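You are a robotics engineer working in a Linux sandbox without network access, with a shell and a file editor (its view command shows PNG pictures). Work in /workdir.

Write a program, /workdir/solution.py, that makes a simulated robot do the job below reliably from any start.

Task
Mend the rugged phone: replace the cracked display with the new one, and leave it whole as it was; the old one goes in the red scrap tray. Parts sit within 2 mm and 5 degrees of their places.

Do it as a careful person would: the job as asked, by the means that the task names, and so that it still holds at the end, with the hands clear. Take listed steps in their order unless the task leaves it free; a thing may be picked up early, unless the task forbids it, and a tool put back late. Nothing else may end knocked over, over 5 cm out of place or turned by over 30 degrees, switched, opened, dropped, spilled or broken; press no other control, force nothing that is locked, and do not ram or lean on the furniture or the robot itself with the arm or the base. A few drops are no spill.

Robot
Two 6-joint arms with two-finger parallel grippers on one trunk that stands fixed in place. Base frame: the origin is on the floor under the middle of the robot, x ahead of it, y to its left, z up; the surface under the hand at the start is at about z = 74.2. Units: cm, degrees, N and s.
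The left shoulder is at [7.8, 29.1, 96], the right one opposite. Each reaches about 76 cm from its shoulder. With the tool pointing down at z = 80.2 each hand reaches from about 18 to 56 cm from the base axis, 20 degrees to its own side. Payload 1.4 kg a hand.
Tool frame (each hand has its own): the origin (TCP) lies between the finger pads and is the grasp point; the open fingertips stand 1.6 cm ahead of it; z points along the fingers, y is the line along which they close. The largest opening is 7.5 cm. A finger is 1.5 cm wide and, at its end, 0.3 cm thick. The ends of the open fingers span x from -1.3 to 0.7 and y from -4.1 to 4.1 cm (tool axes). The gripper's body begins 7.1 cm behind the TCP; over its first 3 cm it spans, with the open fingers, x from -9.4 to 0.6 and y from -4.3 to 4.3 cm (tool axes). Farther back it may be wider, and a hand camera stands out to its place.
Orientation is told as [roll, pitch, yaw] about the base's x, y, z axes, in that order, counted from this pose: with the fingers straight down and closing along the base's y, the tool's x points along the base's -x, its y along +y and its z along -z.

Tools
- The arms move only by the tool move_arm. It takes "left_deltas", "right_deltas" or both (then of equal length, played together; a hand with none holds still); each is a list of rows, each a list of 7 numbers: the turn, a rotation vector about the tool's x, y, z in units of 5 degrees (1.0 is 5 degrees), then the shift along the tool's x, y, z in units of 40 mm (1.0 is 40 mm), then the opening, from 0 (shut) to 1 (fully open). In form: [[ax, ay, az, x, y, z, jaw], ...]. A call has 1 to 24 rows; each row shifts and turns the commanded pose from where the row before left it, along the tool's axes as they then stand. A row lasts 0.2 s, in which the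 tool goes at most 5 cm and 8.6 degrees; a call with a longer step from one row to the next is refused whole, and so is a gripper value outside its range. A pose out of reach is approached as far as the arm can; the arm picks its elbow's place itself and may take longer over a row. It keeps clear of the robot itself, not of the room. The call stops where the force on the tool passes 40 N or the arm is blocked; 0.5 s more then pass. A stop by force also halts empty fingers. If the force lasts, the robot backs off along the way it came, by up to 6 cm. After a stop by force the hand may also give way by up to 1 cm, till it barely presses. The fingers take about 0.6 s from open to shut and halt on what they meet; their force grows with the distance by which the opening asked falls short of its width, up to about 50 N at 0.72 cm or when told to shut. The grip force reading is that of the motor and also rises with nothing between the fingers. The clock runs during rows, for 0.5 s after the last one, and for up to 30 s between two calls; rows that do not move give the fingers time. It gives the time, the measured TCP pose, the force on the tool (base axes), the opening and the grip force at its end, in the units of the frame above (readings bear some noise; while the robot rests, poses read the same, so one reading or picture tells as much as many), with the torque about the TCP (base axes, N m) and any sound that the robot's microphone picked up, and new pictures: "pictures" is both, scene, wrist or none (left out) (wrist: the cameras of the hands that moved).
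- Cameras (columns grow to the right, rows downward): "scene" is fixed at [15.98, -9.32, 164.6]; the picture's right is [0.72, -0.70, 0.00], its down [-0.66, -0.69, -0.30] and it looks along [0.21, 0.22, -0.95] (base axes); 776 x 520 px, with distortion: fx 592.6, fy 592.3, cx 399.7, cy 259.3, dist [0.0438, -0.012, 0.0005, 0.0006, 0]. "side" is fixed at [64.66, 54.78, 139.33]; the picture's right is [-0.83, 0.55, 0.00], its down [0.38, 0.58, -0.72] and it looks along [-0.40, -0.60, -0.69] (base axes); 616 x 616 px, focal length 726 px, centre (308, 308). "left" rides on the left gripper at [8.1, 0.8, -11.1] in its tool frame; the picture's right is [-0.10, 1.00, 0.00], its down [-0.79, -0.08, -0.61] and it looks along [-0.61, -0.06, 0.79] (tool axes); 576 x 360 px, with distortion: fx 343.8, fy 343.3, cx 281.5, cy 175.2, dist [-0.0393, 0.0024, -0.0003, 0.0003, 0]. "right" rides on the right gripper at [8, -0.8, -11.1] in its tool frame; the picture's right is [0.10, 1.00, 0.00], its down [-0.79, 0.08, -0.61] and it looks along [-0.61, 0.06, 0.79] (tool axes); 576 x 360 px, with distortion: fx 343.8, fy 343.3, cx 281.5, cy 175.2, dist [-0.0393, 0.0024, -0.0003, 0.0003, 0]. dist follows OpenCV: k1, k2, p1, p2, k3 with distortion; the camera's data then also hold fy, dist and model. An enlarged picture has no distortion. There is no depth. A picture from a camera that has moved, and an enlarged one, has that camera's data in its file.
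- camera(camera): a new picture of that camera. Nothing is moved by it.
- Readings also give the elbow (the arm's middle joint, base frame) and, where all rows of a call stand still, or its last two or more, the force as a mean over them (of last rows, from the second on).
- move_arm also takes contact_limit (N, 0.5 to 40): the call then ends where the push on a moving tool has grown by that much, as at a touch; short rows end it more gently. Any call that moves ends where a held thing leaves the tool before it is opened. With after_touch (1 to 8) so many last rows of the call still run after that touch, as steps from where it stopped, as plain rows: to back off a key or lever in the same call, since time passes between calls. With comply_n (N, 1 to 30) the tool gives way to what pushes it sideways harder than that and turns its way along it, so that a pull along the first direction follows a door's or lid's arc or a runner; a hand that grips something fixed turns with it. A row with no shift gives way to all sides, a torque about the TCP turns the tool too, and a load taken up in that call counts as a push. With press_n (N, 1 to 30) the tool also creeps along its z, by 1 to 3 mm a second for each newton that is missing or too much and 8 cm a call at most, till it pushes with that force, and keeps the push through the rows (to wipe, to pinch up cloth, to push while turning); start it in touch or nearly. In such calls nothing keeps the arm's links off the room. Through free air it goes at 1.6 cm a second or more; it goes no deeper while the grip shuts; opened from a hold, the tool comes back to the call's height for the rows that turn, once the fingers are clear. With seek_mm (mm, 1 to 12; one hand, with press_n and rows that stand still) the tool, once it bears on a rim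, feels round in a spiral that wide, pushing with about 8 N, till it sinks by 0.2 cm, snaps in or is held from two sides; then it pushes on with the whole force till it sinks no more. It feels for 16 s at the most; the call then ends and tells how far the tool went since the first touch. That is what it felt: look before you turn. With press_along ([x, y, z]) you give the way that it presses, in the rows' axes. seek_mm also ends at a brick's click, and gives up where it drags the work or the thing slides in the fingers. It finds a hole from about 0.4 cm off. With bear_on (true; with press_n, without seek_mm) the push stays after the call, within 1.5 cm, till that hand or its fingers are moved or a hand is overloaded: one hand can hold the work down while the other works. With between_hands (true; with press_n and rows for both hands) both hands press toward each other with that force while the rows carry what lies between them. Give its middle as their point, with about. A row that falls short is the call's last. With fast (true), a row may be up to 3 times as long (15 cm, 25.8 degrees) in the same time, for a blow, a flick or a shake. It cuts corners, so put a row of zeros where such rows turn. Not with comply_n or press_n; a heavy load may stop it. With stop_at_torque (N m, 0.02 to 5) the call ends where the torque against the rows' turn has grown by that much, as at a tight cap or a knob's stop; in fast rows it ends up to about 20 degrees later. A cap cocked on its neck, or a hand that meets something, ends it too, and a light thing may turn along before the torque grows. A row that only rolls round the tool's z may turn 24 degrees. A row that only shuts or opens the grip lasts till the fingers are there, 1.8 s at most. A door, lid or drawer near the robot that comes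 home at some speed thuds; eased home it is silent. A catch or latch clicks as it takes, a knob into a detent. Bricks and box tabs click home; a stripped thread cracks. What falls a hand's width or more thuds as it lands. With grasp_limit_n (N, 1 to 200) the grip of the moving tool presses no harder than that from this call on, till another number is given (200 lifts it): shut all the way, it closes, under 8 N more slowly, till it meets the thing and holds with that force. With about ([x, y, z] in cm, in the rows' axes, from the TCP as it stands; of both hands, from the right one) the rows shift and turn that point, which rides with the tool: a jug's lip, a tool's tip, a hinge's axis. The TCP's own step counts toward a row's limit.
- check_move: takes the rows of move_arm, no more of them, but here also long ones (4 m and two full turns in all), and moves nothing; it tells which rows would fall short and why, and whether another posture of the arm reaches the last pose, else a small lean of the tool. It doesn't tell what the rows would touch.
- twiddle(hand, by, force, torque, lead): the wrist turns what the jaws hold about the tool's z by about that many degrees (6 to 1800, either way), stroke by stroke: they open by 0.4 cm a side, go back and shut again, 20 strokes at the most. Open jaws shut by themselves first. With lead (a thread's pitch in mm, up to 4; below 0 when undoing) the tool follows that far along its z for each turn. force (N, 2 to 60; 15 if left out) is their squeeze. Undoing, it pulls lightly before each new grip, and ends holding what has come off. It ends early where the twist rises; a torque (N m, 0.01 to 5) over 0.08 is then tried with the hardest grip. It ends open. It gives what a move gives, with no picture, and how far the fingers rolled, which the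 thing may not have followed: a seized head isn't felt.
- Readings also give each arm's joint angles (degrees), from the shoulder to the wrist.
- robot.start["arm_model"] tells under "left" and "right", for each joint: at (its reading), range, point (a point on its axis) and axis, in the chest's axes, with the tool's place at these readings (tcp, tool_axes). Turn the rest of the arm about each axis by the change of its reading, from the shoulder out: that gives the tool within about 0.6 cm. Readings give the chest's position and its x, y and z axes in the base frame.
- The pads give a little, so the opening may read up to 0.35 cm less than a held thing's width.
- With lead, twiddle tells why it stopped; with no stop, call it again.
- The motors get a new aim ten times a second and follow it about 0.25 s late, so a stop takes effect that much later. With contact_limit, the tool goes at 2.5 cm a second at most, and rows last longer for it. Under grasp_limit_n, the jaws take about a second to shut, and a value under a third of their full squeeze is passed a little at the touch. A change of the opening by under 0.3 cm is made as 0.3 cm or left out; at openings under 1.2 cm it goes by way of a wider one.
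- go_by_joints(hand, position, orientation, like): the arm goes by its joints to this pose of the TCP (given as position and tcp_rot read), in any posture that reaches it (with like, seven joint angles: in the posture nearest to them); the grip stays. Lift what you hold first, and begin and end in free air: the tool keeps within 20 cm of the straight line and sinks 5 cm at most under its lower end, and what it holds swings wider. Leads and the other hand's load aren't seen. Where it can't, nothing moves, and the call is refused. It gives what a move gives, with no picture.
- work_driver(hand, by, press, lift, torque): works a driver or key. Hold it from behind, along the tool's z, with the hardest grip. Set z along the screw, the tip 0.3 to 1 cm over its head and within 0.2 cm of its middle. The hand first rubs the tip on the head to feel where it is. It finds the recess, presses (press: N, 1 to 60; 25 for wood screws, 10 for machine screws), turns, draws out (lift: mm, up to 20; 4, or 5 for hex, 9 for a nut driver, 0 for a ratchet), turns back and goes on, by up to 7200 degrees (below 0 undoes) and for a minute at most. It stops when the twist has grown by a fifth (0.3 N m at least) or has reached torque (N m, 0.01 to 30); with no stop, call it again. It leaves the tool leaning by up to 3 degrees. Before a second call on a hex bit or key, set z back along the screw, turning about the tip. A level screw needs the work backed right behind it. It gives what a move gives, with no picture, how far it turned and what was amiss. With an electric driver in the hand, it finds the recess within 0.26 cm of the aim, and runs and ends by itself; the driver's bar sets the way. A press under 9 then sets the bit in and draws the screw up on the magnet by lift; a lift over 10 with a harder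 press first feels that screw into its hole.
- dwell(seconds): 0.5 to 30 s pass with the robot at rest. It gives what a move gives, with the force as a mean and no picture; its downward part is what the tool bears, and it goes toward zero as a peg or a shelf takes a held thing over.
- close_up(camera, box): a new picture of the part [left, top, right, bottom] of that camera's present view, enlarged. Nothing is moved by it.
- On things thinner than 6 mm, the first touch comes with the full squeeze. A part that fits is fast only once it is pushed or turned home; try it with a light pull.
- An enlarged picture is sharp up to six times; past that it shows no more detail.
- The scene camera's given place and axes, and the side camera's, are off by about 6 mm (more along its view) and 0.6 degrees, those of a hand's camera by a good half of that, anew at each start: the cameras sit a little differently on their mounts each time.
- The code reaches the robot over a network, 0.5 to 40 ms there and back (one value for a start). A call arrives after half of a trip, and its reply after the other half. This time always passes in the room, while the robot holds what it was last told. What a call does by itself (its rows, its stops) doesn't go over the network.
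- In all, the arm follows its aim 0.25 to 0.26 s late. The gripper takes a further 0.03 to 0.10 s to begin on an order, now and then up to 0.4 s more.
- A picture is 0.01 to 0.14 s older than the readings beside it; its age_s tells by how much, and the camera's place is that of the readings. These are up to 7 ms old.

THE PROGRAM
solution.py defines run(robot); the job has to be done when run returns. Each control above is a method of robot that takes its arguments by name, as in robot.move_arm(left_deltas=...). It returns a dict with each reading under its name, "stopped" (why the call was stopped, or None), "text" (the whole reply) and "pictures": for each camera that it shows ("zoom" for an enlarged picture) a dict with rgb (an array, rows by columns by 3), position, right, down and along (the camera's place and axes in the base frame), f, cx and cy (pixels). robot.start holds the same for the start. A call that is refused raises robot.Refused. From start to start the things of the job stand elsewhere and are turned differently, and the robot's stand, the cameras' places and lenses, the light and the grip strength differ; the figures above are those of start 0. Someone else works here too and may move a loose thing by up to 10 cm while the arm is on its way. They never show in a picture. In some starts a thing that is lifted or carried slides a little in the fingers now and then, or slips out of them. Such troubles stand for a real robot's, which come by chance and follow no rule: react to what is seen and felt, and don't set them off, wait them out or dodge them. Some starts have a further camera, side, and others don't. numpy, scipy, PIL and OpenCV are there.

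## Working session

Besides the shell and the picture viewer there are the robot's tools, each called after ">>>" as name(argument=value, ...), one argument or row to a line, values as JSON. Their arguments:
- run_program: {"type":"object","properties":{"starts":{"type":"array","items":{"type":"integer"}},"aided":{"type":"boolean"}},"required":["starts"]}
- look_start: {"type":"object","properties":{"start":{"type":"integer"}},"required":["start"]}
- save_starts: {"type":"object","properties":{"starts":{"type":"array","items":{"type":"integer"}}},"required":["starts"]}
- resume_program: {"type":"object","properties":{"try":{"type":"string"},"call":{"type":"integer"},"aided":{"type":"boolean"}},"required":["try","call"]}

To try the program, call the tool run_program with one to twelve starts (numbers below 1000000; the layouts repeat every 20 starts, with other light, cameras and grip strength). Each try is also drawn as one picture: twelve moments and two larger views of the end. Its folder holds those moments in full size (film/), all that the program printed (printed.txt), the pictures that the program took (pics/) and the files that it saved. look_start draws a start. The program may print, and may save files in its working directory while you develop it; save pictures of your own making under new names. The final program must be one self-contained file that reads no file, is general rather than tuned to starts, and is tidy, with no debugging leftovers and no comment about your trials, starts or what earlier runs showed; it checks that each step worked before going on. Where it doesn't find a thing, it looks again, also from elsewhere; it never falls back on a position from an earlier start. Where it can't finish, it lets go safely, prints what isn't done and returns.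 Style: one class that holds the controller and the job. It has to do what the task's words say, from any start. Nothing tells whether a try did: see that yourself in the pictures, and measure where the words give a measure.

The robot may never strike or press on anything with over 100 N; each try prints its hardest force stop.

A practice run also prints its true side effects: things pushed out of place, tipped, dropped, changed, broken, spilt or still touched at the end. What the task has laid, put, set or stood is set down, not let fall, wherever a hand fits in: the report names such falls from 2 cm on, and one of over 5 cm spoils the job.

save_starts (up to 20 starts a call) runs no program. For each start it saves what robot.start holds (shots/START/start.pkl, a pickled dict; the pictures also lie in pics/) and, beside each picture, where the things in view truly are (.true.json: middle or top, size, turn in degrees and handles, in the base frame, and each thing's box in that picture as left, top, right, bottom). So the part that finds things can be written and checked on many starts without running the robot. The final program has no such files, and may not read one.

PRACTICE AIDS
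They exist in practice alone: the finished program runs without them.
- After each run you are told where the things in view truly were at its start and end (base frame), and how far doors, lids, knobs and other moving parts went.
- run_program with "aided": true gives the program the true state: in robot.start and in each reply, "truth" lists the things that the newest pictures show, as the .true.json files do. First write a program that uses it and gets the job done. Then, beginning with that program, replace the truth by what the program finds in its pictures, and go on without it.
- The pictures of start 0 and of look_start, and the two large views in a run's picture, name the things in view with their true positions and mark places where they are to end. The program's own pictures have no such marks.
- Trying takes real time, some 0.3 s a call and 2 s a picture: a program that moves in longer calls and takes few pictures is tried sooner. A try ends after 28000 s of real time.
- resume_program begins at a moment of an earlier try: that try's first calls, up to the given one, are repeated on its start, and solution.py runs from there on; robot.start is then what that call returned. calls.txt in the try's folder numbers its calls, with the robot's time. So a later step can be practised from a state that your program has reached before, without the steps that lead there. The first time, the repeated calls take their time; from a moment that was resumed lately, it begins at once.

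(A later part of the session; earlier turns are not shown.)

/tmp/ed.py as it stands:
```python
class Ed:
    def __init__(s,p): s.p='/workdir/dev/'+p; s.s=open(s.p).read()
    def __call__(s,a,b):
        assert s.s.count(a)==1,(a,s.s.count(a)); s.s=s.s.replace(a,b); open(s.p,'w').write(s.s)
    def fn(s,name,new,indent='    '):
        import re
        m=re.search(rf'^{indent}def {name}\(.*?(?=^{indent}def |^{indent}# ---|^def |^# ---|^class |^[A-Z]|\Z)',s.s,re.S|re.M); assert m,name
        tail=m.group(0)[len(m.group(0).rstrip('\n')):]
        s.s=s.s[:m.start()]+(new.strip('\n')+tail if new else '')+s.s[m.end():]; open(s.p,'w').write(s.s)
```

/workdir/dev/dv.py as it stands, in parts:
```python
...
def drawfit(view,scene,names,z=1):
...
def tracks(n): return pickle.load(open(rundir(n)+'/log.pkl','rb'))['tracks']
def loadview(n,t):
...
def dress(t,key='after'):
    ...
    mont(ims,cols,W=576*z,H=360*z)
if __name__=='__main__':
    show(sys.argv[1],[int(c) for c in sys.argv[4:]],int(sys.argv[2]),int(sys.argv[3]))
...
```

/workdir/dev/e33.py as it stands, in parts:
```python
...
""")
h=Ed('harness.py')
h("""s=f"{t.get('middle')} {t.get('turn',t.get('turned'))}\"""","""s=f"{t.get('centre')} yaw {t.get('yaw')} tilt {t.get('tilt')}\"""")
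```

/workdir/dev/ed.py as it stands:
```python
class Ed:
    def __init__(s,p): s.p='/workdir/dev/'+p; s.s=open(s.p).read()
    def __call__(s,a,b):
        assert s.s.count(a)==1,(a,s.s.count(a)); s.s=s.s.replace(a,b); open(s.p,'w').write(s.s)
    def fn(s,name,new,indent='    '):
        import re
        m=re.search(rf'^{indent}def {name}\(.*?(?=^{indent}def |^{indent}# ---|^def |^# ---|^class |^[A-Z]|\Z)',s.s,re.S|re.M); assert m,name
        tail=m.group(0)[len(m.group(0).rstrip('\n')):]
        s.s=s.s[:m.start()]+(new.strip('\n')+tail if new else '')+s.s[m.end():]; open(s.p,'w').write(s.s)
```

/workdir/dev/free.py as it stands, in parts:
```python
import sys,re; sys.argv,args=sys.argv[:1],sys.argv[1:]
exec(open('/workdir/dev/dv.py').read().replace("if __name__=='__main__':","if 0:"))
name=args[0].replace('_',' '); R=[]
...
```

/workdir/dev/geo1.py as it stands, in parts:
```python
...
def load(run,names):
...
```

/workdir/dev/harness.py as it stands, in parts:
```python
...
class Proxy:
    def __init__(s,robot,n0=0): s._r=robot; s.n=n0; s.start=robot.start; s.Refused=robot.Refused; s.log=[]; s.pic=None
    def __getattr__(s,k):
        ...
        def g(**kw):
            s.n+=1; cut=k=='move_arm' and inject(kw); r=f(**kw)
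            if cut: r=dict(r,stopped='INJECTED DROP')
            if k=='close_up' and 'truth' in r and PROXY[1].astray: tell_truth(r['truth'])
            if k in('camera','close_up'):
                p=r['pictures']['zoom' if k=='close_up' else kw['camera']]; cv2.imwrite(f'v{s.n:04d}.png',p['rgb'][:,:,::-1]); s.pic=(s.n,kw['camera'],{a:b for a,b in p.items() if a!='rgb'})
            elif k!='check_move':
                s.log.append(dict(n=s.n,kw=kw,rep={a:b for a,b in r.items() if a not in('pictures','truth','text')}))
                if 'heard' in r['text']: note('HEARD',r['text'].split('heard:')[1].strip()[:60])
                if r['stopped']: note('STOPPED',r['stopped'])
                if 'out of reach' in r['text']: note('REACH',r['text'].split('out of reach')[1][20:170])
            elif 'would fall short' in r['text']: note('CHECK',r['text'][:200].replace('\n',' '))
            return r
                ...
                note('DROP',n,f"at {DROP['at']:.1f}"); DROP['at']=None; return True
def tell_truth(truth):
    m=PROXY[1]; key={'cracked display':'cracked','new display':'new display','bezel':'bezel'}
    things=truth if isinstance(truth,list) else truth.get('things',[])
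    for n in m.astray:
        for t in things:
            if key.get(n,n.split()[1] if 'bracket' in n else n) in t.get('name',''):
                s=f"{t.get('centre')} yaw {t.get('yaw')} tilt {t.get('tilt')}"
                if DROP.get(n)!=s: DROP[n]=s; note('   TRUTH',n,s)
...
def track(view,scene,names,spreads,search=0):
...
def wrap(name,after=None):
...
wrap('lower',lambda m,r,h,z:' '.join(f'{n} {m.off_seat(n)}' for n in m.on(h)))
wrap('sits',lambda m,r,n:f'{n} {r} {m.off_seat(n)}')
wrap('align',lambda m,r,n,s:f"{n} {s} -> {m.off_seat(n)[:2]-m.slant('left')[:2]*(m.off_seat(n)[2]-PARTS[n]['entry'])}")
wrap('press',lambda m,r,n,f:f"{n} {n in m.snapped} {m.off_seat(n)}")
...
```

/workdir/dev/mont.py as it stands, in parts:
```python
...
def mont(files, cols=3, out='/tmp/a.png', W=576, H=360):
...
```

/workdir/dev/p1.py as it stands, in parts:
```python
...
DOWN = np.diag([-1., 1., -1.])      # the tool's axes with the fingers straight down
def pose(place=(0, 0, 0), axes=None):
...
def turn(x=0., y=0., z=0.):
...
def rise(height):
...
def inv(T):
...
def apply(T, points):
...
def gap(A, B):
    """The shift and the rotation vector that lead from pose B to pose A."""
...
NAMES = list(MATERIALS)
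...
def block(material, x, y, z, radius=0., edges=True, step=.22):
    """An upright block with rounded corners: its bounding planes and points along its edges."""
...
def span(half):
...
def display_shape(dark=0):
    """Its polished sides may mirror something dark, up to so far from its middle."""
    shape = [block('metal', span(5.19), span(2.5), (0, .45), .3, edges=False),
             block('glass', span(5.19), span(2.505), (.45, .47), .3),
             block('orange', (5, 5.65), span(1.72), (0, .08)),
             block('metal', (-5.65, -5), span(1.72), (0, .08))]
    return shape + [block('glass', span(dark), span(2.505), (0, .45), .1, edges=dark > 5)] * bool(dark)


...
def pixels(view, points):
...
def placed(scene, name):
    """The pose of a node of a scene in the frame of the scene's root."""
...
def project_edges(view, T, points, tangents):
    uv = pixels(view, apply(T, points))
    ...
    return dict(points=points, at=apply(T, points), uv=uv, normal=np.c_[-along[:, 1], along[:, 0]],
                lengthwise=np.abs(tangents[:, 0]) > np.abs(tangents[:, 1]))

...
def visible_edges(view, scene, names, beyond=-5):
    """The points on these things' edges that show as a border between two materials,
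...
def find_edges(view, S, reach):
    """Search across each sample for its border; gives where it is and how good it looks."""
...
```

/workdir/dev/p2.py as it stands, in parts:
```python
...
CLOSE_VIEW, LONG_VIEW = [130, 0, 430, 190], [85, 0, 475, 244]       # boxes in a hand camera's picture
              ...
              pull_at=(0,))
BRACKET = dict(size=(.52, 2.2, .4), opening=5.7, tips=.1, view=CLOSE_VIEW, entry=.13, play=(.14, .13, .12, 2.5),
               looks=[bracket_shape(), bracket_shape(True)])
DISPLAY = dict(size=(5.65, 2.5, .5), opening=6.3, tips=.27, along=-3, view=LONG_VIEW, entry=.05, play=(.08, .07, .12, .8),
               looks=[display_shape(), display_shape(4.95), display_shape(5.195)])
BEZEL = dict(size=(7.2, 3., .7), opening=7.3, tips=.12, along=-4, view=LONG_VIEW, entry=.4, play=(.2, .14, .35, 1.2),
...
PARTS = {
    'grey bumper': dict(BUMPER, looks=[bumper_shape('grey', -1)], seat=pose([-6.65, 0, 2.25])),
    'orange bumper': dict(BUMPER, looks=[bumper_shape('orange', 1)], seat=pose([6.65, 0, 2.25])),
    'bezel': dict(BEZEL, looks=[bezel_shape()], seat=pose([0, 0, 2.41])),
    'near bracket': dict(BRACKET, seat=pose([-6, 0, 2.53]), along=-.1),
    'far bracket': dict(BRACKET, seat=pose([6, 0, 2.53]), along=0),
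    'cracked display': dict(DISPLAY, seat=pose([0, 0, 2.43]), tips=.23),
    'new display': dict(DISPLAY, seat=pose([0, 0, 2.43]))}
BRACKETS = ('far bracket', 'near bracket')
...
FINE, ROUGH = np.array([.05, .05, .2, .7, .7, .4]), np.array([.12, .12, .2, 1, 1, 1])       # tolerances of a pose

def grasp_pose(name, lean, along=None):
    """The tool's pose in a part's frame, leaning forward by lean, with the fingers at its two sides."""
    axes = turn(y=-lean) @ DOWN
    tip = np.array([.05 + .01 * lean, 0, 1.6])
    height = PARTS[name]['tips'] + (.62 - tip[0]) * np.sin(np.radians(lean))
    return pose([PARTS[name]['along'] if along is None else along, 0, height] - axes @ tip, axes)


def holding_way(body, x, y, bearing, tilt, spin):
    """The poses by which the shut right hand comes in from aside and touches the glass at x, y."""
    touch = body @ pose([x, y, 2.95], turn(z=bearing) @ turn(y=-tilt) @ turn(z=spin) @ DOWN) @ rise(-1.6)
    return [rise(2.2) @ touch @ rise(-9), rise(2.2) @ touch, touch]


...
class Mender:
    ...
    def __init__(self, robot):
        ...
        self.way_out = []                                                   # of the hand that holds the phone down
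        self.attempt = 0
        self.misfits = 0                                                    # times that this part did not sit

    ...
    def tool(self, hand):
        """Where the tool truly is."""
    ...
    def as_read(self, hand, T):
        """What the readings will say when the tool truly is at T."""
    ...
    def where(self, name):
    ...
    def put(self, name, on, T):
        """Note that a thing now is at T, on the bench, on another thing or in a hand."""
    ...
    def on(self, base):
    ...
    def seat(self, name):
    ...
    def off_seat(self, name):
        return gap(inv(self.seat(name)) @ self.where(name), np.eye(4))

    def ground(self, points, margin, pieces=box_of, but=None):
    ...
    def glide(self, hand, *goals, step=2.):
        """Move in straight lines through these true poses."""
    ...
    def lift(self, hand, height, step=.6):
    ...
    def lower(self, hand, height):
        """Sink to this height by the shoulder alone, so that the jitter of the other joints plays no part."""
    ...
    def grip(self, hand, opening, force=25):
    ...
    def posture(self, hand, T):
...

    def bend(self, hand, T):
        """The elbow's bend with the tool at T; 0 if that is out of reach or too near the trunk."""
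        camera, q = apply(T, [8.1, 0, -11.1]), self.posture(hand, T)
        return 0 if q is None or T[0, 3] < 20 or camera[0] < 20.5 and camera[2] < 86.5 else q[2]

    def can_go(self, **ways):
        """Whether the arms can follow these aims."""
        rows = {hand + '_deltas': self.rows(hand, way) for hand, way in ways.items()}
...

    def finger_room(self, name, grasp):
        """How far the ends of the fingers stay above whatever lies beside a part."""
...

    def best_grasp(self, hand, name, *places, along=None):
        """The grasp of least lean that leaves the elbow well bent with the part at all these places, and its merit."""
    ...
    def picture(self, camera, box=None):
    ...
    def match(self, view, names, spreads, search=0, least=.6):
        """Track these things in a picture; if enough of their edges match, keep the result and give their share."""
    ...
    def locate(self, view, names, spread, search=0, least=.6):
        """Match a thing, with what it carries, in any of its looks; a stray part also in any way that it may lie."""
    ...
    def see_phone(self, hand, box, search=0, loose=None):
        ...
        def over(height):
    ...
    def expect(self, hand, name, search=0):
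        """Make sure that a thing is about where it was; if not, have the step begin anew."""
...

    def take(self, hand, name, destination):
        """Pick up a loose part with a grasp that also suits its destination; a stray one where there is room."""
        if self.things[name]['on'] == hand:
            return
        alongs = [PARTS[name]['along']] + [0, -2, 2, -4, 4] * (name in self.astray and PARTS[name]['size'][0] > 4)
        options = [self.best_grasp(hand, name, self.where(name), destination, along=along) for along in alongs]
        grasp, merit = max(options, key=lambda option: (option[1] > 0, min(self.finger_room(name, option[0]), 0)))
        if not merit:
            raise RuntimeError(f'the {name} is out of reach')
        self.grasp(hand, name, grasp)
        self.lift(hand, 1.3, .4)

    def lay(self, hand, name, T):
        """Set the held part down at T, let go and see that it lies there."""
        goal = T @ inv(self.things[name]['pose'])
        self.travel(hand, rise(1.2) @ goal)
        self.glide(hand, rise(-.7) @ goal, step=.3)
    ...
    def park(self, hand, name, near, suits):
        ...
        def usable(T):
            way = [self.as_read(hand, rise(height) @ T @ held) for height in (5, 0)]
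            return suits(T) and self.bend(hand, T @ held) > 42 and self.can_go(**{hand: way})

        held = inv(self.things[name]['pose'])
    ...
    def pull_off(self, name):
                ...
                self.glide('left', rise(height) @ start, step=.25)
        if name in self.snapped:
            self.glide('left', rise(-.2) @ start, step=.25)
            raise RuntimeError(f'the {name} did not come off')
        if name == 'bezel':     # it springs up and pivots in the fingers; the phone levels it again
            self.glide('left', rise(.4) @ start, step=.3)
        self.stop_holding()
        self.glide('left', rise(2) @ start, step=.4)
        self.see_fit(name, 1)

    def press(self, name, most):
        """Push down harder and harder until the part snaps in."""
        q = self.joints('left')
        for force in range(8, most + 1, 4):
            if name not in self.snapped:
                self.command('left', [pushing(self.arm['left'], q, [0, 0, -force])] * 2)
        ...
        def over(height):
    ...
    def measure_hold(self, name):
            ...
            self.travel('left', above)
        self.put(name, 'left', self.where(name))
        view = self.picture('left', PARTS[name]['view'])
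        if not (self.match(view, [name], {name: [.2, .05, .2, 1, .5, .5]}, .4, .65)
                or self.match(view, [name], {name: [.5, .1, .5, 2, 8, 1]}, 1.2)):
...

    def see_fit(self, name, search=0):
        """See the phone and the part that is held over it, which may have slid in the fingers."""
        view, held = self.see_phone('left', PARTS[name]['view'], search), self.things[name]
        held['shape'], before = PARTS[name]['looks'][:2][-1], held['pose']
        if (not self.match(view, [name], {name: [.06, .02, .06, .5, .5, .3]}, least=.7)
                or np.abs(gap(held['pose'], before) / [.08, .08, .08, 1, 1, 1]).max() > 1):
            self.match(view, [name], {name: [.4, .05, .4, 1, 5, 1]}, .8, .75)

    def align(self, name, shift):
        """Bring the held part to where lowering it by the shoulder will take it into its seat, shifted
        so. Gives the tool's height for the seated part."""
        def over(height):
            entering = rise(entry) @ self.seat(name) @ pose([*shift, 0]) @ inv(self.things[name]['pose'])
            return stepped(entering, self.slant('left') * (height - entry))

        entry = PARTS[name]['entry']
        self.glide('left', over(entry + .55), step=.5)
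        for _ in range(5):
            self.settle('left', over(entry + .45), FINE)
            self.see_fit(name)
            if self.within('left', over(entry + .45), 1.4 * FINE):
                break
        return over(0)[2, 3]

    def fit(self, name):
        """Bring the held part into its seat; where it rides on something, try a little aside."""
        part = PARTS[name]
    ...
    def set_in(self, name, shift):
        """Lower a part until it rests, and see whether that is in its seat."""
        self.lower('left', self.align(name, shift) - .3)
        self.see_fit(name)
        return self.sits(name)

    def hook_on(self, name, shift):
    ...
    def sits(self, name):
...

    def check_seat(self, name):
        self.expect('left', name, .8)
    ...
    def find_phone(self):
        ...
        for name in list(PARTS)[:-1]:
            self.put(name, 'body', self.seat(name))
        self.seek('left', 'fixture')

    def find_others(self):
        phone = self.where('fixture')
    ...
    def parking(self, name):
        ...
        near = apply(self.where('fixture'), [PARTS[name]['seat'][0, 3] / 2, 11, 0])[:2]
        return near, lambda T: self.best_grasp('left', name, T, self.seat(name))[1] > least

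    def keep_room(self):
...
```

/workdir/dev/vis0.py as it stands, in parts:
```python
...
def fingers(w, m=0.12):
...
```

```bash
cd /workdir; sed -n '/^\[595\] ====/,/^\[630\]/p' runs/052_start83/dev.txt | cut -c1-150 | head -40; rm -f /tmp/a.png; python3 - <<'EOF'
import sys; sys.argv=['x']
exec(open('/workdir/dev/dv.py').read().replace("if __name__=='__main__':","if 0:"))
T=tracks('52:83'); print(sorted({t['pic'][0] for t in T if 595<t['pic'][0]<632}))
EOF
python3 dev/mont.py 2>/dev/null; cat dev/mont.py | head -20
```

```text
[595] =====  bezel t=694
[599]    see l bezel s2 0.79 bezel[ 1.45  0.03  0.06 -0.18 -0.34  0.11]
[601]    see l bezel s0.6 0.99 bezel[-1.39 -0.   -0.01 -0.07 -0.04  0.08]
[610]    see l bezel s0 0.00 bezel[ 0.01 -0.04  0.    0.    0.    0.03]
[610]   lose bezel [26.52 -0.74 74.2   0.58]
[610] TROUBLE in expect the bezel was not where it had been
[617]    see s bezel s1.5 1.00 bezel[-0.07 -0.08  0.13 -0.37  0.32  0.39]
[617]   seek bezel [26.45 -0.82 74.26  0.39] tilt [-0.36  0.32]
[621]    see l fixture s2 0.66 slack[ 0.01  0.08 -0.05 -0.22 -0.05 -0.02]
[621]    see l bezel s2 0.79 bezel[ 1.31  0.05 -0.04 -0.3  -0.73  0.01]
[621]    see l bezel s2 0.79 bezel[ 1.3   0.05  0.01 -0.66 -0.41  0.02]
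[621]    see l bezel s2 0.79 bezel[ 1.3   0.05  0.01 -0.66 -0.41  0.02]
[621]    see l bezel s2 0.79 bezel[ 1.31  0.69 -1.21 27.15 -0.45 -0.1 ]
[621]    see l bezel s2 0.77 bezel[  1.3   -0.61  -1.25 -28.35  -0.44   0.14]
[623]    see l fixture s0.6 0.54 slack[-0.01 -0.   -0.01  0.29 -0.02 -0.31]
[623]    see l bezel s0.6 0.78 bezel[-1.04 -0.02 -0.04  0.22 -0.08  0.16]
[623]    see l bezel s0.6 0.78 bezel[-1.04 -0.02 -0.03 -0.61 -0.53  0.16]
[623]    see l bezel s0.6 0.78 bezel[-1.04 -0.02 -0.03 -0.61 -0.53  0.16]
[623]    see l bezel s0.6 0.42 bezel[ 0.25  0.06 -0.04  0.11 -0.64 -0.16]
[623]    see l bezel s0.6 0.48 bezel[ 0.02  0.21  0.33  0.76 -0.36  0.39]
[629]    see l fixture s0 0.00 slack[0. 0. 0. 0. 0. 0.]
[629]    see l bezel s0 0.02 bezel[-0.   -0.05  0.   -0.    0.   -0.05]
[629]   lose bezel [26.72 -0.79 74.2   0.56]
[629] TROUBLE in expect the bezel was not where it had been
[636]    see s bezel s1.5 1.00 bezel[-0.06 -0.03  0.13 -0.44  0.26  0.14]
[636]   seek bezel [26.46 -0.76 74.26  0.14] tilt [-0.44  0.26]
[639]    see l fixture s2 0.69 slack[-0.07  0.01  0.04  0.36  0.06 -0.21]
[639]    see l bezel s2 0.79 bezel[ 0.56 -0.01 -0.02 -0.52 -0.72 -0.32]
[639]    see l bezel s2 0.79 bezel[ 0.56 -0.01  0.03 -0.97 -0.45 -0.32]
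[639]    see l bezel s2 0.79 bezel[ 0.56 -0.01  0.03 -0.97 -0.45 -0.32]
[639]    see l bezel s2 0.79 bezel[ 0.56  0.64 -1.22 26.83 -0.4  -0.43]
[639]    see l bezel s2 0.78 bezel[  0.56  -0.65  -1.2  -28.6   -0.55  -0.18]
[641]    see l fixture s0.6 0.48 slack[-0.01 -0.   -0.01  0.03 -0.01 -0.03]
[641]    see l bezel s0.6 0.63 bezel[-0.56  0.01 -0.04  0.61 -0.06  0.24]
[641]    see l bezel s0.6 0.63 bezel[-0.56  0.01 -0.01 -0.35 -0.52  0.25]
[641]    see l bezel s0.6 0.63 bezel[-0.56  0.01 -0.01 -0.35 -0.52  0.25]
[641]    see l bezel s0.6 0.42 bezel[ 1.1   0.14 -0.1   0.54 -0.63 -0.02]
[641]    see l bezel s0.6 0.44 bezel[ 0.32  0.21  0.24 -0.5  -0.25  0.42]
[650]    see l fixture s0 0.00 slack[0. 0. 0. 0. 0. 0.]
[650]    see l bezel s0 0.01 bezel[ 0.01  0.08  0.01 -0.05  0.08  0.03]
[599, 601, 610, 617, 621, 623, 629]
import sys, cv2, numpy as np
def mont(files, cols=3, out='/tmp/a.png', W=576, H=360):
    ims=[]
    for f in files:
        im = cv2.imread(f) if isinstance(f,str) else f
        s=min(W/im.shape[1],H/im.shape[0])
        if abs(s-1)>0.01: im=cv2.resize(im,None,fx=s,fy=s,interpolation=cv2.INTER_AREA if s<1 else cv2.INTER_CUBIC)
        c=np.zeros((H,W,3),np.uint8); im=im[:H,:W]; c[:im.shape[0],:im.shape[1]]=im
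        if isinstance(f,str): cv2.putText(c,f.split('/')[-1][:-4],(3,12),0,0.45,(0,255,255),1)
        ims.append(c)
    while len(ims)%cols: ims.append(ims[0]*0)
    cv2.imwrite(out,np.vstack([np.hstack(ims[i:i+cols]) for i in range(0,len(ims),cols)]))
if __name__=='__main__':
    mont(sys.argv[2:],int(sys.argv[1]))
```

```bash
cd /workdir; rm -f /tmp/a.png; python3 dev/dv.py 52:83 1 3 599 601 610 621 623 629; python3 dev/r.py 52:83 595 611 left; python3 dev/mont.py 2 runs/052_start83/v0020.png runs/052_start81/v0020.png runs/052_start83/v0026.png runs/052_start81/v0027.png; cp /tmp/a.png /tmp/b.png;  python3 dev/dv.py 52:83 1 3 599 601 610 621 623 629
```

```text
596 695.9 l3 sum[0. 0. 0. 0. 0. 0.] 
      l [31.76, 9.54, 80.8] [1.8, -0.8, -3.0] F [0.5, 0.6, -2.1] w 7.3 0.0
597 697.6 l6 sum[  0.15   2.13   0.17   8.65 -10.99   3.52] 
      l [23.25, -0.84, 78.44] [1.2, -0.5, -3.5] F [-3.1, 3.0, 0.2] w 7.3 0.0
598 698.3 ['hand', 'position', 'orientation', 'like'] 
      l [23.22, -0.9, 78.42] [1.1, -0.5, -3.2] F [-1.2, 2.2, 1.1] w 7.3 0.0
600 699.9 l4 sum[-1.1  -1.9   0.65 -2.3   0.89  1.52] 
      l [24.88, -0.54, 77.02] [1.4, -1.1, -2.7] F [-1.8, 3.3, 1.3] w 7.3 0.0
602 700.8 ['hand', 'position', 'orientation', 'like'] 
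      l [23.42, -0.56, 76.84] [1.5, -0.9, -3.1] F [1.8, -2.6, -2.0] w 7.3 0.1
603 701.6 ['hand', 'position', 'orientation', 'like'] 
      l [23.53, -0.88, 76.95] [0.7, -1.1, -2.5] F [0.7, 0.1, 0.2] w 7.3 0.1
604 702.3 ['hand', 'position', 'orientation', 'like'] 
      l [23.52, -0.67, 76.95] [1.3, -1.1, -2.5] F [0.6, -0.1, -1.4] w 7.3 0.1
605 703.8 l5 sum[-0.24  1.34  0.23  0.61  0.2   2.3 ] 
      l [23.37, -0.44, 76.28] [1.6, -0.7, -2.5] F [0.4, -0.7, 1.3] w 7.3 0.0
606 704.6 ['hand', 'position', 'orientation', 'like'] 
      l [23.39, -0.52, 76.01] [0.9, -1.2, -2.4] F [1.2, -0.6, 0.0] w 7.3 0.1
608 705.5 l2 sum[-1.81  1.4  -0.02  0.06  0.02  0.43] 
      l [23.39, -0.49, 75.86] [1.2, -1.0, -2.5] F [-1.8, 1.7, 0.3] w 7.3 0.1
609 706.2 ['hand', 'position', 'orientation', 'like'] 
      l [23.37, -0.6, 75.86] [1.0, -1.0, -2.5] F [0.1, 0.1, 1.2] w 7.32 0.3
611 707.1 l1 sum[-1.46 -0.17  0.04  0.06  0.51  0.01] 
      l [23.4, -0.57, 75.86] [1.0, -1.0, -2.4] F [-0.4, 0.8, 0.6] w 7.3 0.1
```

View /tmp/a.png

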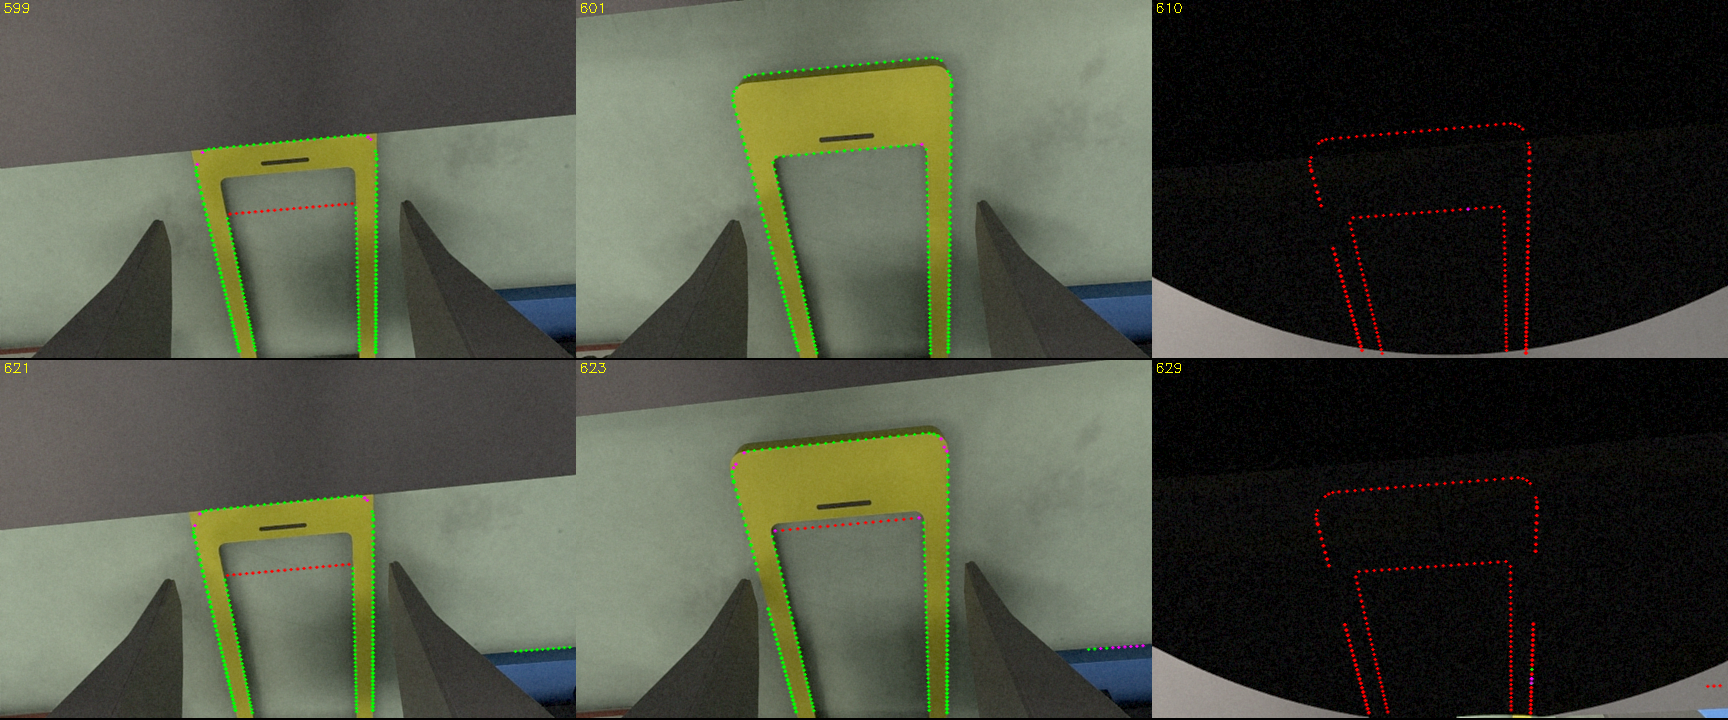

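View /tmp/b.png

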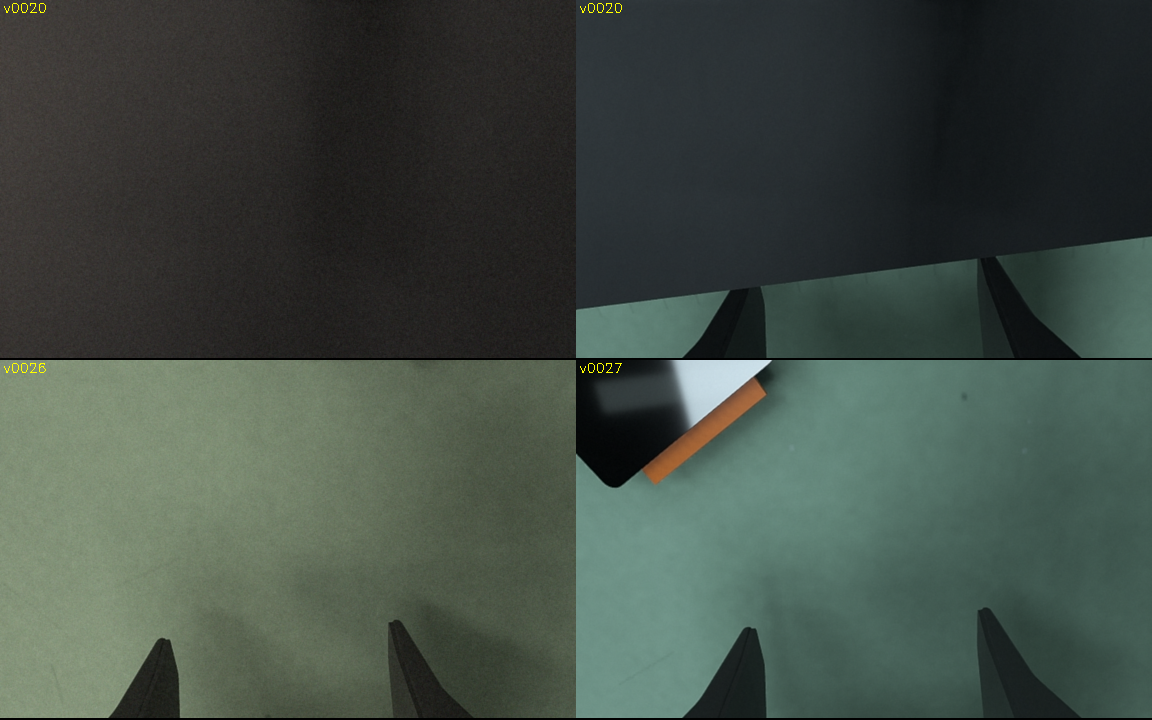

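```bash
cd /workdir; python3 - <<'EOF'
import sys; sys.argv=['x']
exec(open('/workdir/dev/dv.py').read().replace("if __name__=='__main__':","if 0:"))
import json,glob
for run,cs in (('52:83',(599,601,610,621,623,629)),):
    for t in tracks(run):
        if t['pic'][0] in cs: print(run,t['pic'][0],np.array(t['pic'][2]['position']),np.array(t['pic'][2]['along']))
for r in ('052_start81','052_start83'):
    for f in sorted(glob.glob(f'runs/{r}/pics/*zoom.json'))[:7]: print(f,json.load(open(f))['position'])
EOF
rm -f /tmp/a.png; python3 dev/mont.py 2 start0/pics/000_side.png start0/pics/000_scene.png; python3 -c "
import cv2,numpy as np
a=cv2.imread('/workdir/shots/0/pics/000_side.png'); b=cv2.imread('/workdir/shots/0/pics/000_scene.png'); c=np.zeros((616,616+776,3),np.uint8); c[:,:616]=a; c[:520,616:]=b; cv2.imwrite('/tmp/a.png',c)"
```

```text
52:83 599 [15.14  0.11 89.5 ] [ 0.61 -0.08 -0.79]
52:83 601 [16.64  0.35 87.99] [ 0.62 -0.07 -0.78]
52:83 610 [15.18  0.35 86.87] [ 0.62 -0.07 -0.78]
52:83 621 [15.17  0.07 89.68] [ 0.6  -0.06 -0.8 ]
52:83 621 [15.17  0.07 89.68] [ 0.6  -0.06 -0.8 ]
52:83 621 [15.17  0.07 89.68] [ 0.6  -0.06 -0.8 ]
52:83 621 [15.17  0.07 89.68] [ 0.6  -0.06 -0.8 ]
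52:83 621 [15.17  0.07 89.68] [ 0.6  -0.06 -0.8 ]
52:83 621 [15.17  0.07 89.68] [ 0.6  -0.06 -0.8 ]
52:83 623 [16.5   0.38 87.94] [ 0.62 -0.07 -0.78]
52:83 623 [16.5   0.38 87.94] [ 0.62 -0.07 -0.78]
52:83 623 [16.5   0.38 87.94] [ 0.62 -0.07 -0.78]
52:83 623 [16.5   0.38 87.94] [ 0.62 -0.07 -0.78]
52:83 623 [16.5   0.38 87.94] [ 0.62 -0.07 -0.78]
52:83 623 [16.5   0.38 87.94] [ 0.62 -0.07 -0.78]
52:83 629 [15.4   0.26 86.81] [ 0.63 -0.08 -0.77]
52:83 629 [15.4   0.26 86.81] [ 0.63 -0.08 -0.77]
runs/052_start81/pics/007_zoom.json [22.0, -1.8, 169.09]
runs/052_start81/pics/009_zoom.json [22.0, -1.8, 169.09]
runs/052_start81/pics/011_zoom.json [22.0, -1.8, 169.09]
runs/052_start81/pics/016_zoom.json [19.57, -11.67, 89.88]
runs/052_start81/pics/023_zoom.json [13.1, 12.29, 89.89]
runs/052_start81/pics/032_zoom.json [35.61, 19.13, 89.94]
runs/052_start81/pics/036_zoom.json [31.45, 0.36, 95.52]
runs/052_start83/pics/007_zoom.json [-0.53, 10.78, 164.76]
runs/052_start83/pics/009_zoom.json [-0.53, 10.78, 164.76]
runs/052_start83/pics/011_zoom.json [-0.53, 10.78, 164.76]
runs/052_start83/pics/016_zoom.json [14.2, -2.28, 89.74]
runs/052_start83/pics/023_zoom.json [12.33, 8.71, 89.73]
runs/052_start83/pics/030_zoom.json [32.84, 26.59, 89.95]
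runs/052_start83/pics/034_zoom.json [25.94, 10.02, 95.43]
```

View /tmp/a.png

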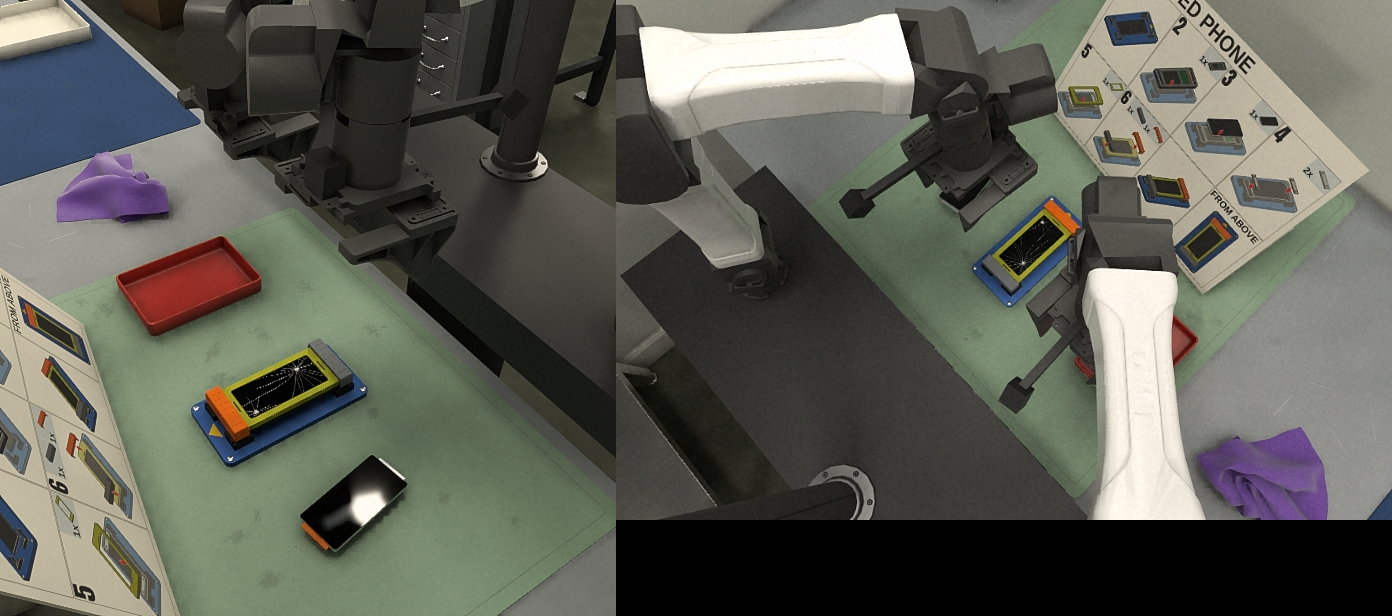

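```bash
cd /workdir/dev; cat > e34.py <<'EOF'
from ed import Ed
p=Ed('p1.py'); e=Ed('p2.py')
p("block('glass', span(5.19), span(2.505), (.45, .47), .3)","block('glass', span(5.19), span(2.485), (.45, .47), .3)")
p("block('metal', span(5.19), span(2.5), (0, .45), .3, edges=False)","block('metal', span(5.19), span(2.48), (0, .45), .3, edges=False)")
p("block('glass', span(dark), span(2.505), (0, .45)","block('glass', span(dark), span(2.485), (0, .45)")
e("""entry=.13, play=(.14, .13, .12, 2.5),
               looks""","""entry=.3, play=(.14, .13, .15, 2.5),
               perch=.33, looks""")
e("""view=LONG_VIEW, entry=.05, play=(.08, .07, .12, .8),
               looks""","""view=LONG_VIEW, entry=.12, play=(.06, .07, .065, .8),
               perch=.13, mark=-4.5, looks""")
e.fn('grasp_pose','''
def grasp_pose(name, lean, along=None):
    """The tool's pose in a part's frame, leaning forward by lean, with the fingers at its two sides."""
    axes = turn(y=-lean) @ DOWN
    tip = np.array([.05 + .01 * lean, 0, 1.6])
    height = PARTS[name]['tips'] + ((np.array([-.5, .62]) - tip[0]) * np.sin(np.radians(lean))).max()
    return pose([PARTS[name]['along'] if along is None else along, 0, height] - axes @ tip, axes)


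def mark_of(name):
    """The place on a part that the hand camera tells best."""
    return pose([PARTS[name].get('mark', 0), 0, 0])
''',indent='')
e("""        return gap(inv(self.seat(name)) @ self.where(name), np.eye(4))
""","""        return gap(inv(self.seat(name) @ mark_of(name)) @ self.where(name) @ mark_of(name), np.eye(4))

    def sight(self, name):
        \"\"\"The line from the left camera to a held part, in the tool's axes.\"\"\"
        return (self.things[name]['pose'] @ mark_of(name) - inv(self.in_camera['left']))[:3, 3]
""")
e.fn('bend','''
    def bend(self, hand, T):
        """The elbow's bend with the tool at T; 0 if that is out of reach, or if the robot's base
        would be in the way of the hand camera or of its view."""
        (x, _, z), q = apply(T, [8.1, 0, -11.1]), self.posture(hand, T)
        return 0 if q is None or x < 20.5 and z < 86.5 or x < 17.8 and z < 95 else q[2]
''')
e.fn('best_grasp','''
    def grasps(self, hand, name, *places, along=None):
        """Grasps with their merits: leaning little, but leaving the elbow well bent with the part at all these places."""
        pitch = -np.degrees(np.arcsin(places[0][2, 0]))
        options = []
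        for lean in range(0, 31, 5):
            grasp = grasp_pose(name, lean + pitch, along)
            bend = min(self.bend(hand, T @ grasp) for T in places)
            options.append((grasp, max(min(bend, 58) - .3 * lean, 0)))
        return options

    def best_grasp(self, hand, name, *places):
        return max(self.grasps(hand, name, *places), key=lambda option: option[1])
''')
e.fn('take','''
    def take(self, hand, name, destination):
        """Pick up a loose part with a grasp that also suits its destination; a stray one where there is room."""
        if self.things[name]['on'] == hand:
            return
        T, stray = self.where(name), name in self.astray
        alongs = [None] + [0, -2, 2, -4, 4] * (stray and PARTS[name]['size'][0] > 4)
        options = [(merit + 100 * min(self.finger_room(name, grasp), 0) * stray - 2 * rank, grasp)
                   for rank, along in enumerate(alongs) for grasp, merit in self.grasps(hand, name, T, destination, along=along)
                   if merit]
        for _, grasp in sorted(options, key=lambda option: -option[0]):
            if self.can_reach(hand, T @ grasp):
                self.grasp(hand, name, grasp)
                return self.lift(hand, 1.3, .4)
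        raise RuntimeError(f'the {name} is out of reach')
''')
e("""    def finger_room(self""","""    def can_reach(self, hand, T):
        \"\"\"Whether the tool can come down on this true pose, with a little to spare.\"\"\"
        return self.can_go(**{hand: [self.as_read(hand, pose(shift) @ T) for shift in ([0, 0, 4], [-.3, 0, -.7])]})

    def finger_room(self""")
e("""            way = [self.as_read(hand, rise(height) @ T @ held) for height in (5, 0)]
            return suits(T) and self.bend(hand, T @ held) > 42 and self.can_go(**{hand: way})
""","""            return suits(T) and self.bend(hand, T @ held) > 42 and self.can_reach(hand, T @ held)
""")
e("""        return near, lambda T: self.best_grasp('left', name, T, self.seat(name))[1] > least
""","""        return near, lambda T: self.best_grasp('left', name, T, pose([-2, 0, 0]) @ T, self.seat(name))[1] > least
""")
e("""        if name in self.snapped:
            self.glide('left', rise(-.2) @ start, step=.25)
            raise RuntimeError(f'the {name} did not come off')
""","""        if name in self.snapped and not (self.tool('left')[2, 3] > start[2, 3] + .6 and self.phone_lies_flat()):
            self.glide('left', rise(-.2) @ start, step=.25)
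            raise RuntimeError(f'the {name} did not come off')
""")
e("""        self.glide('left', rise(2) @ start, step=.4)
        self.see_fit(name, 1)
""","""        self.glide('left', rise(2) @ start, step=.4)
        self.snapped.discard(name)
        self.see_fit(name, 1)

    def phone_lies_flat(self):
        view = self.see_phone('left', LONG_VIEW, .6)
        return self.match(view, ['body'] + self.on('body'), dict(body=np.full(6, 1e-3)), least=.75)
""")
e.fn('see_fit','''
    def see_fit(self, name, search=0):
        """See the phone and the part that is held over it. A picture tells little of how far off the part is,
        so that stays as it was felt, unless the part has slid in the fingers."""
        view, held = self.see_phone('left', PARTS[name]['view'], search), self.things[name]
        held['shape'], before, distance = PARTS[name]['looks'][:2][-1], held['pose'], np.linalg.norm(self.sight(name))
        if (not self.match(view, [name], {name: [.06, .02, .06, .5, .5, .3]}, least=.7)
                or np.abs(gap(held['pose'], before) / [.08, .08, .08, 1, 1, 1]).max() > 1):
            self.match(view, [name], {name: [.4, .05, .4, 1, 5, 1]}, .8, .75)
        if self.felt is not None:
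            line = self.sight(name)
            held['pose'] = pose(line * (distance / np.linalg.norm(line) - 1)) @ held['pose']
            if np.linalg.norm(self.sight(name) - self.felt) > .1:
                self.felt = None

    def feel(self, name):
        """Rest the held part beside its seat, on the pegs or on a rail, whose height tells how far off it is."""
        def off_seat():
            return self.off_seat(name) - [0, 0, PARTS[name]['perch'], 0, 0, 0]

        self.lower('left', self.align(name, (0, .3), 2 * FINE) + PARTS[name]['perch'] - .3)
        self.see_fit(name)
        held, line = self.things[name], self.sight(name)
        held['pose'] = pose(-line * off_seat()[2] / (inv(self.seat(name)) @ self.tool('left'))[2, :3].dot(line)) @ held['pose']
        self.felt = self.sight(name)
''')
e("""    def align(self, name, shift):""","""    def align(self, name, shift, tolerance=FINE):""")
e("""over(entry + .45), FINE)""","""over(entry + .45), tolerance)""")
e("""1.4 * FINE):""","""1.4 * tolerance):""")
e("""        self.lower('left', self.align(name, shift) - .3)
        self.see_fit(name)
        return self.sits(name)
""","""        if 'perch' in PARTS[name] and self.felt is None:
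            self.feel(name)
        self.lower('left', self.align(name, shift) - .3)
        self.see_fit(name)
        return self.sits(name) and (self.felt is not None or 'perch' not in PARTS[name])
""")
e("""        self.put(name, 'left', self.where(name))
        view = self.picture""","""        self.put(name, 'left', self.where(name))
        self.felt = None
        view = self.picture""")
e("""            self.put(name, 'body', self.seat(name))
            self.grip('left', PARTS[name]['opening'])
            self.lift('left', 2)""","""            self.put(name, 'body', self.seat(name))
            self.felt = None
            self.grip('left', PARTS[name]['opening'])
            self.lift('left', 2)""")
e("""        self.attempt = 0
""","""        self.felt = None                                                    # the held part's line of sight, once felt
        self.attempt = 0
""")
e.fn('check_seat','''
    def check_seat(self, name, search=.8):
        self.expect('left', name, search)
        if 'perch' in PARTS[name]:
            self.locate(self.picture('left', PARTS[name]['view']), [name], [.3, .1, .3, .1, .1, 1])
        if not self.sits(name):
            self.misfits += 1
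            raise RuntimeError(f'the {name} does not sit in its seat')
''')
h=Ed('harness.py')
h("wrap('sits',lambda m,r,n:f'{n} {r} {m.off_seat(n)}')","wrap('sits',lambda m,r,n:f'{n} {r} {m.off_seat(n)} {truth_of(m,n)}')\nwrap('feel',lambda m,r,n:f'{n} {m.off_seat(n)} {truth_of(m,n)}')")
h("""            if k=='close_up' and 'truth' in r and""","""            if 'truth' in r: s.truth=r['truth']
            if k=='close_up' and 'truth' in r and""")
h("s.log=[]; s.pic=None","s.log=[]; s.pic=None; s.truth=[]")
h("def tell_truth(truth):","""def truth_of(m,n):
    ts=[t for t in m.robot.truth if ('bracket' if 'bracket' in n else n) in t['name']]
    if not ts: return ''
    t=min(ts,key=lambda t:np.linalg.norm(np.array(t['centre'][:2])-m.where(n)[:2,3])); return f"TRUE {t['centre']} {t['foot_top_z']} t{t['tilt']}"
def tell_truth(truth):""")
h("lambda m,r,n,s:f\"{n} {s} ->","lambda m,r,n,s,*a:f\"{n} {s} ->")
EOF
PYTHONPATH=. python3 e34.py; cd ..; python3 dev/free.py new_display 41:27 42:33 42:42 47:60 49:60 49:71 52:80 52:81 52:83 52:84 2>&1 | tail -12; grep -n "best_grasp" dev/p2.py
```

```text
42:33 (313, 'left') 0.93 [-0.   -0.08  0.02 -0.06 -0.21 -0.59] dist 17.6
49:60 (356, 'left') 1.00 [ 0.02  0.03 -0.1  -0.   -0.17 -0.16] dist 18.3
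49:71 (329, 'left') 0.94 [ 0.06  0.06 -0.15 -0.01 -0.17 -0.08] dist 18.7
52:80 (306, 'left') 1.00 [ 0.01  0.   -0.07  0.04 -0.12 -0.16] dist 18.6
52:81 (345, 'left') 1.00 [ 0.01 -0.01 -0.09  0.05 -0.01 -0.13] dist 19.0
52:83 (334, 'left') 1.00 [-0.06  0.01  0.02  0.   -0.03 -0.05] dist 18.9
52:84 (293, 'left') 0.96 [-0.05  0.02 -0.04  0.03  0.21 -0.1 ] dist 18.7
397:    def best_grasp(self, hand, name, *places):
826:        grasp, _ = self.best_grasp('left', name, self.seat(name) @ pose([-part['along'], 0, 0]))
970:        least = min(48, self.best_grasp('left', name, self.seat(name))[1] - 2)
972:        return near, lambda T: self.best_grasp('left', name, T, pose([-2, 0, 0]) @ T, self.seat(name))[1] > least
998:            return self.best_grasp(hand, name, *places)[1]
1051:        self.travel('left', rise(2.2) @ self.seat(name) @ self.best_grasp('left', name, self.seat(name))[0])
```

```bash
cd /workdir; rm -f /tmp/a.png; python3 - <<'EOF'
import sys; sys.argv=['x']
exec(open('/workdir/dev/dv.py').read().replace("if __name__=='__main__':","if 0:"))
ims=[]
for run,c in (('49:60',356),('49:71',329),('52:80',306),('52:81',345),('52:83',334),('52:84',293)):
    t=[t for t in tracks(run) if t['pic'][0]==c][-1]; v=loadview(run,t); sc=dress(t); n='new display'
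    sc[n]['pose']=PARTS[n]['seat'].copy(); r=track(v,sc,[n],{n:[.3,.3,1e-3,1e-3,1e-3,1]})
    S=visible_edges(v,sc,[n]); M,q=find_edges(v,S,3); P=S['points']
    T=placed(sc,n); res=[]
    out=np.where(S['lengthwise'][:,None],np.c_[0*q,np.sign(P[:,1]),0*q],np.c_[np.sign(P[:,0]),0*q,0*q])
    d=((pixels(v,apply(T,P+.01*out))-S['uv'])*S['normal']).sum(1)/.01; miss=((M-S['uv'])*S['normal']).sum(1)/d
    key=[(bool(l),round(p[1] if l else p[0],1),round(p[2],2),NAMES[a][:3]+NAMES[b][:3]) for l,p,a,b in zip(S['lengthwise'],P,S['a'],S['b'])]
    print(run,t['looks'][n],'%.2f'%r,gap(inv(PARTS[n]['seat'])@sc[n]['pose'],np.eye(4))[[0,1,5]])
    for k in sorted(set(key)):
        i=np.array([x==k for x in key])&(q>.4)
        if i.sum()>2: print('    ',k,i.sum(),'%.3f'%np.median(miss[i]))
    ims.append(drawfit(v,sc,[n],2)[100:600,250:950])
mont(ims,3,W=700,H=500)
EOF
```

```text
49:60 [1] 1.00 [-0.02  0.02 -0.05]
     (False, np.float64(-5.6), np.float64(0.0), 'metbla') 13 -0.032
     (False, np.float64(-5.6), np.float64(0.08), 'metbla') 13 -0.004
     (False, np.float64(-5.2), np.float64(0.47), 'glamet') 21 0.009
49:71 [1] 0.95 [-0.01  0.01 -0.01]
     (False, np.float64(-5.6), np.float64(0.0), 'metbla') 13 -0.034
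     (False, np.float64(-5.6), np.float64(0.08), 'metbla') 13 -0.004
     (False, np.float64(-5.2), np.float64(0.47), 'glamet') 21 0.009
52:80 [1] 1.00 [-0.02 -0.01 -0.06]
     (False, np.float64(-5.6), np.float64(0.0), 'metbla') 13 -0.031
     (False, np.float64(-5.6), np.float64(0.08), 'metbla') 13 -0.005
     (False, np.float64(-5.2), np.float64(0.47), 'glamet') 21 0.009
52:81 [1] 0.99 [-0.02 -0.02 -0.03]
     (False, np.float64(-5.6), np.float64(0.0), 'metbla') 13 -0.028
     (False, np.float64(-5.6), np.float64(0.08), 'metbla') 13 -0.001
     (False, np.float64(-5.2), np.float64(0.47), 'glamet') 21 0.009
52:83 [1] 0.95 [-0.06  0.01 -0.04]
     (False, np.float64(-5.6), np.float64(0.08), 'metbla') 13 0.005
     (False, np.float64(-5.2), np.float64(0.47), 'glamet') 21 -0.001
52:84 [1] 0.98 [-0.05  0.02 -0.1 ]
     (False, np.float64(-5.6), np.float64(0.08), 'metbla') 10 0.005
     (False, np.float64(-5.2), np.float64(0.47), 'glamet') 21 -0.004
```

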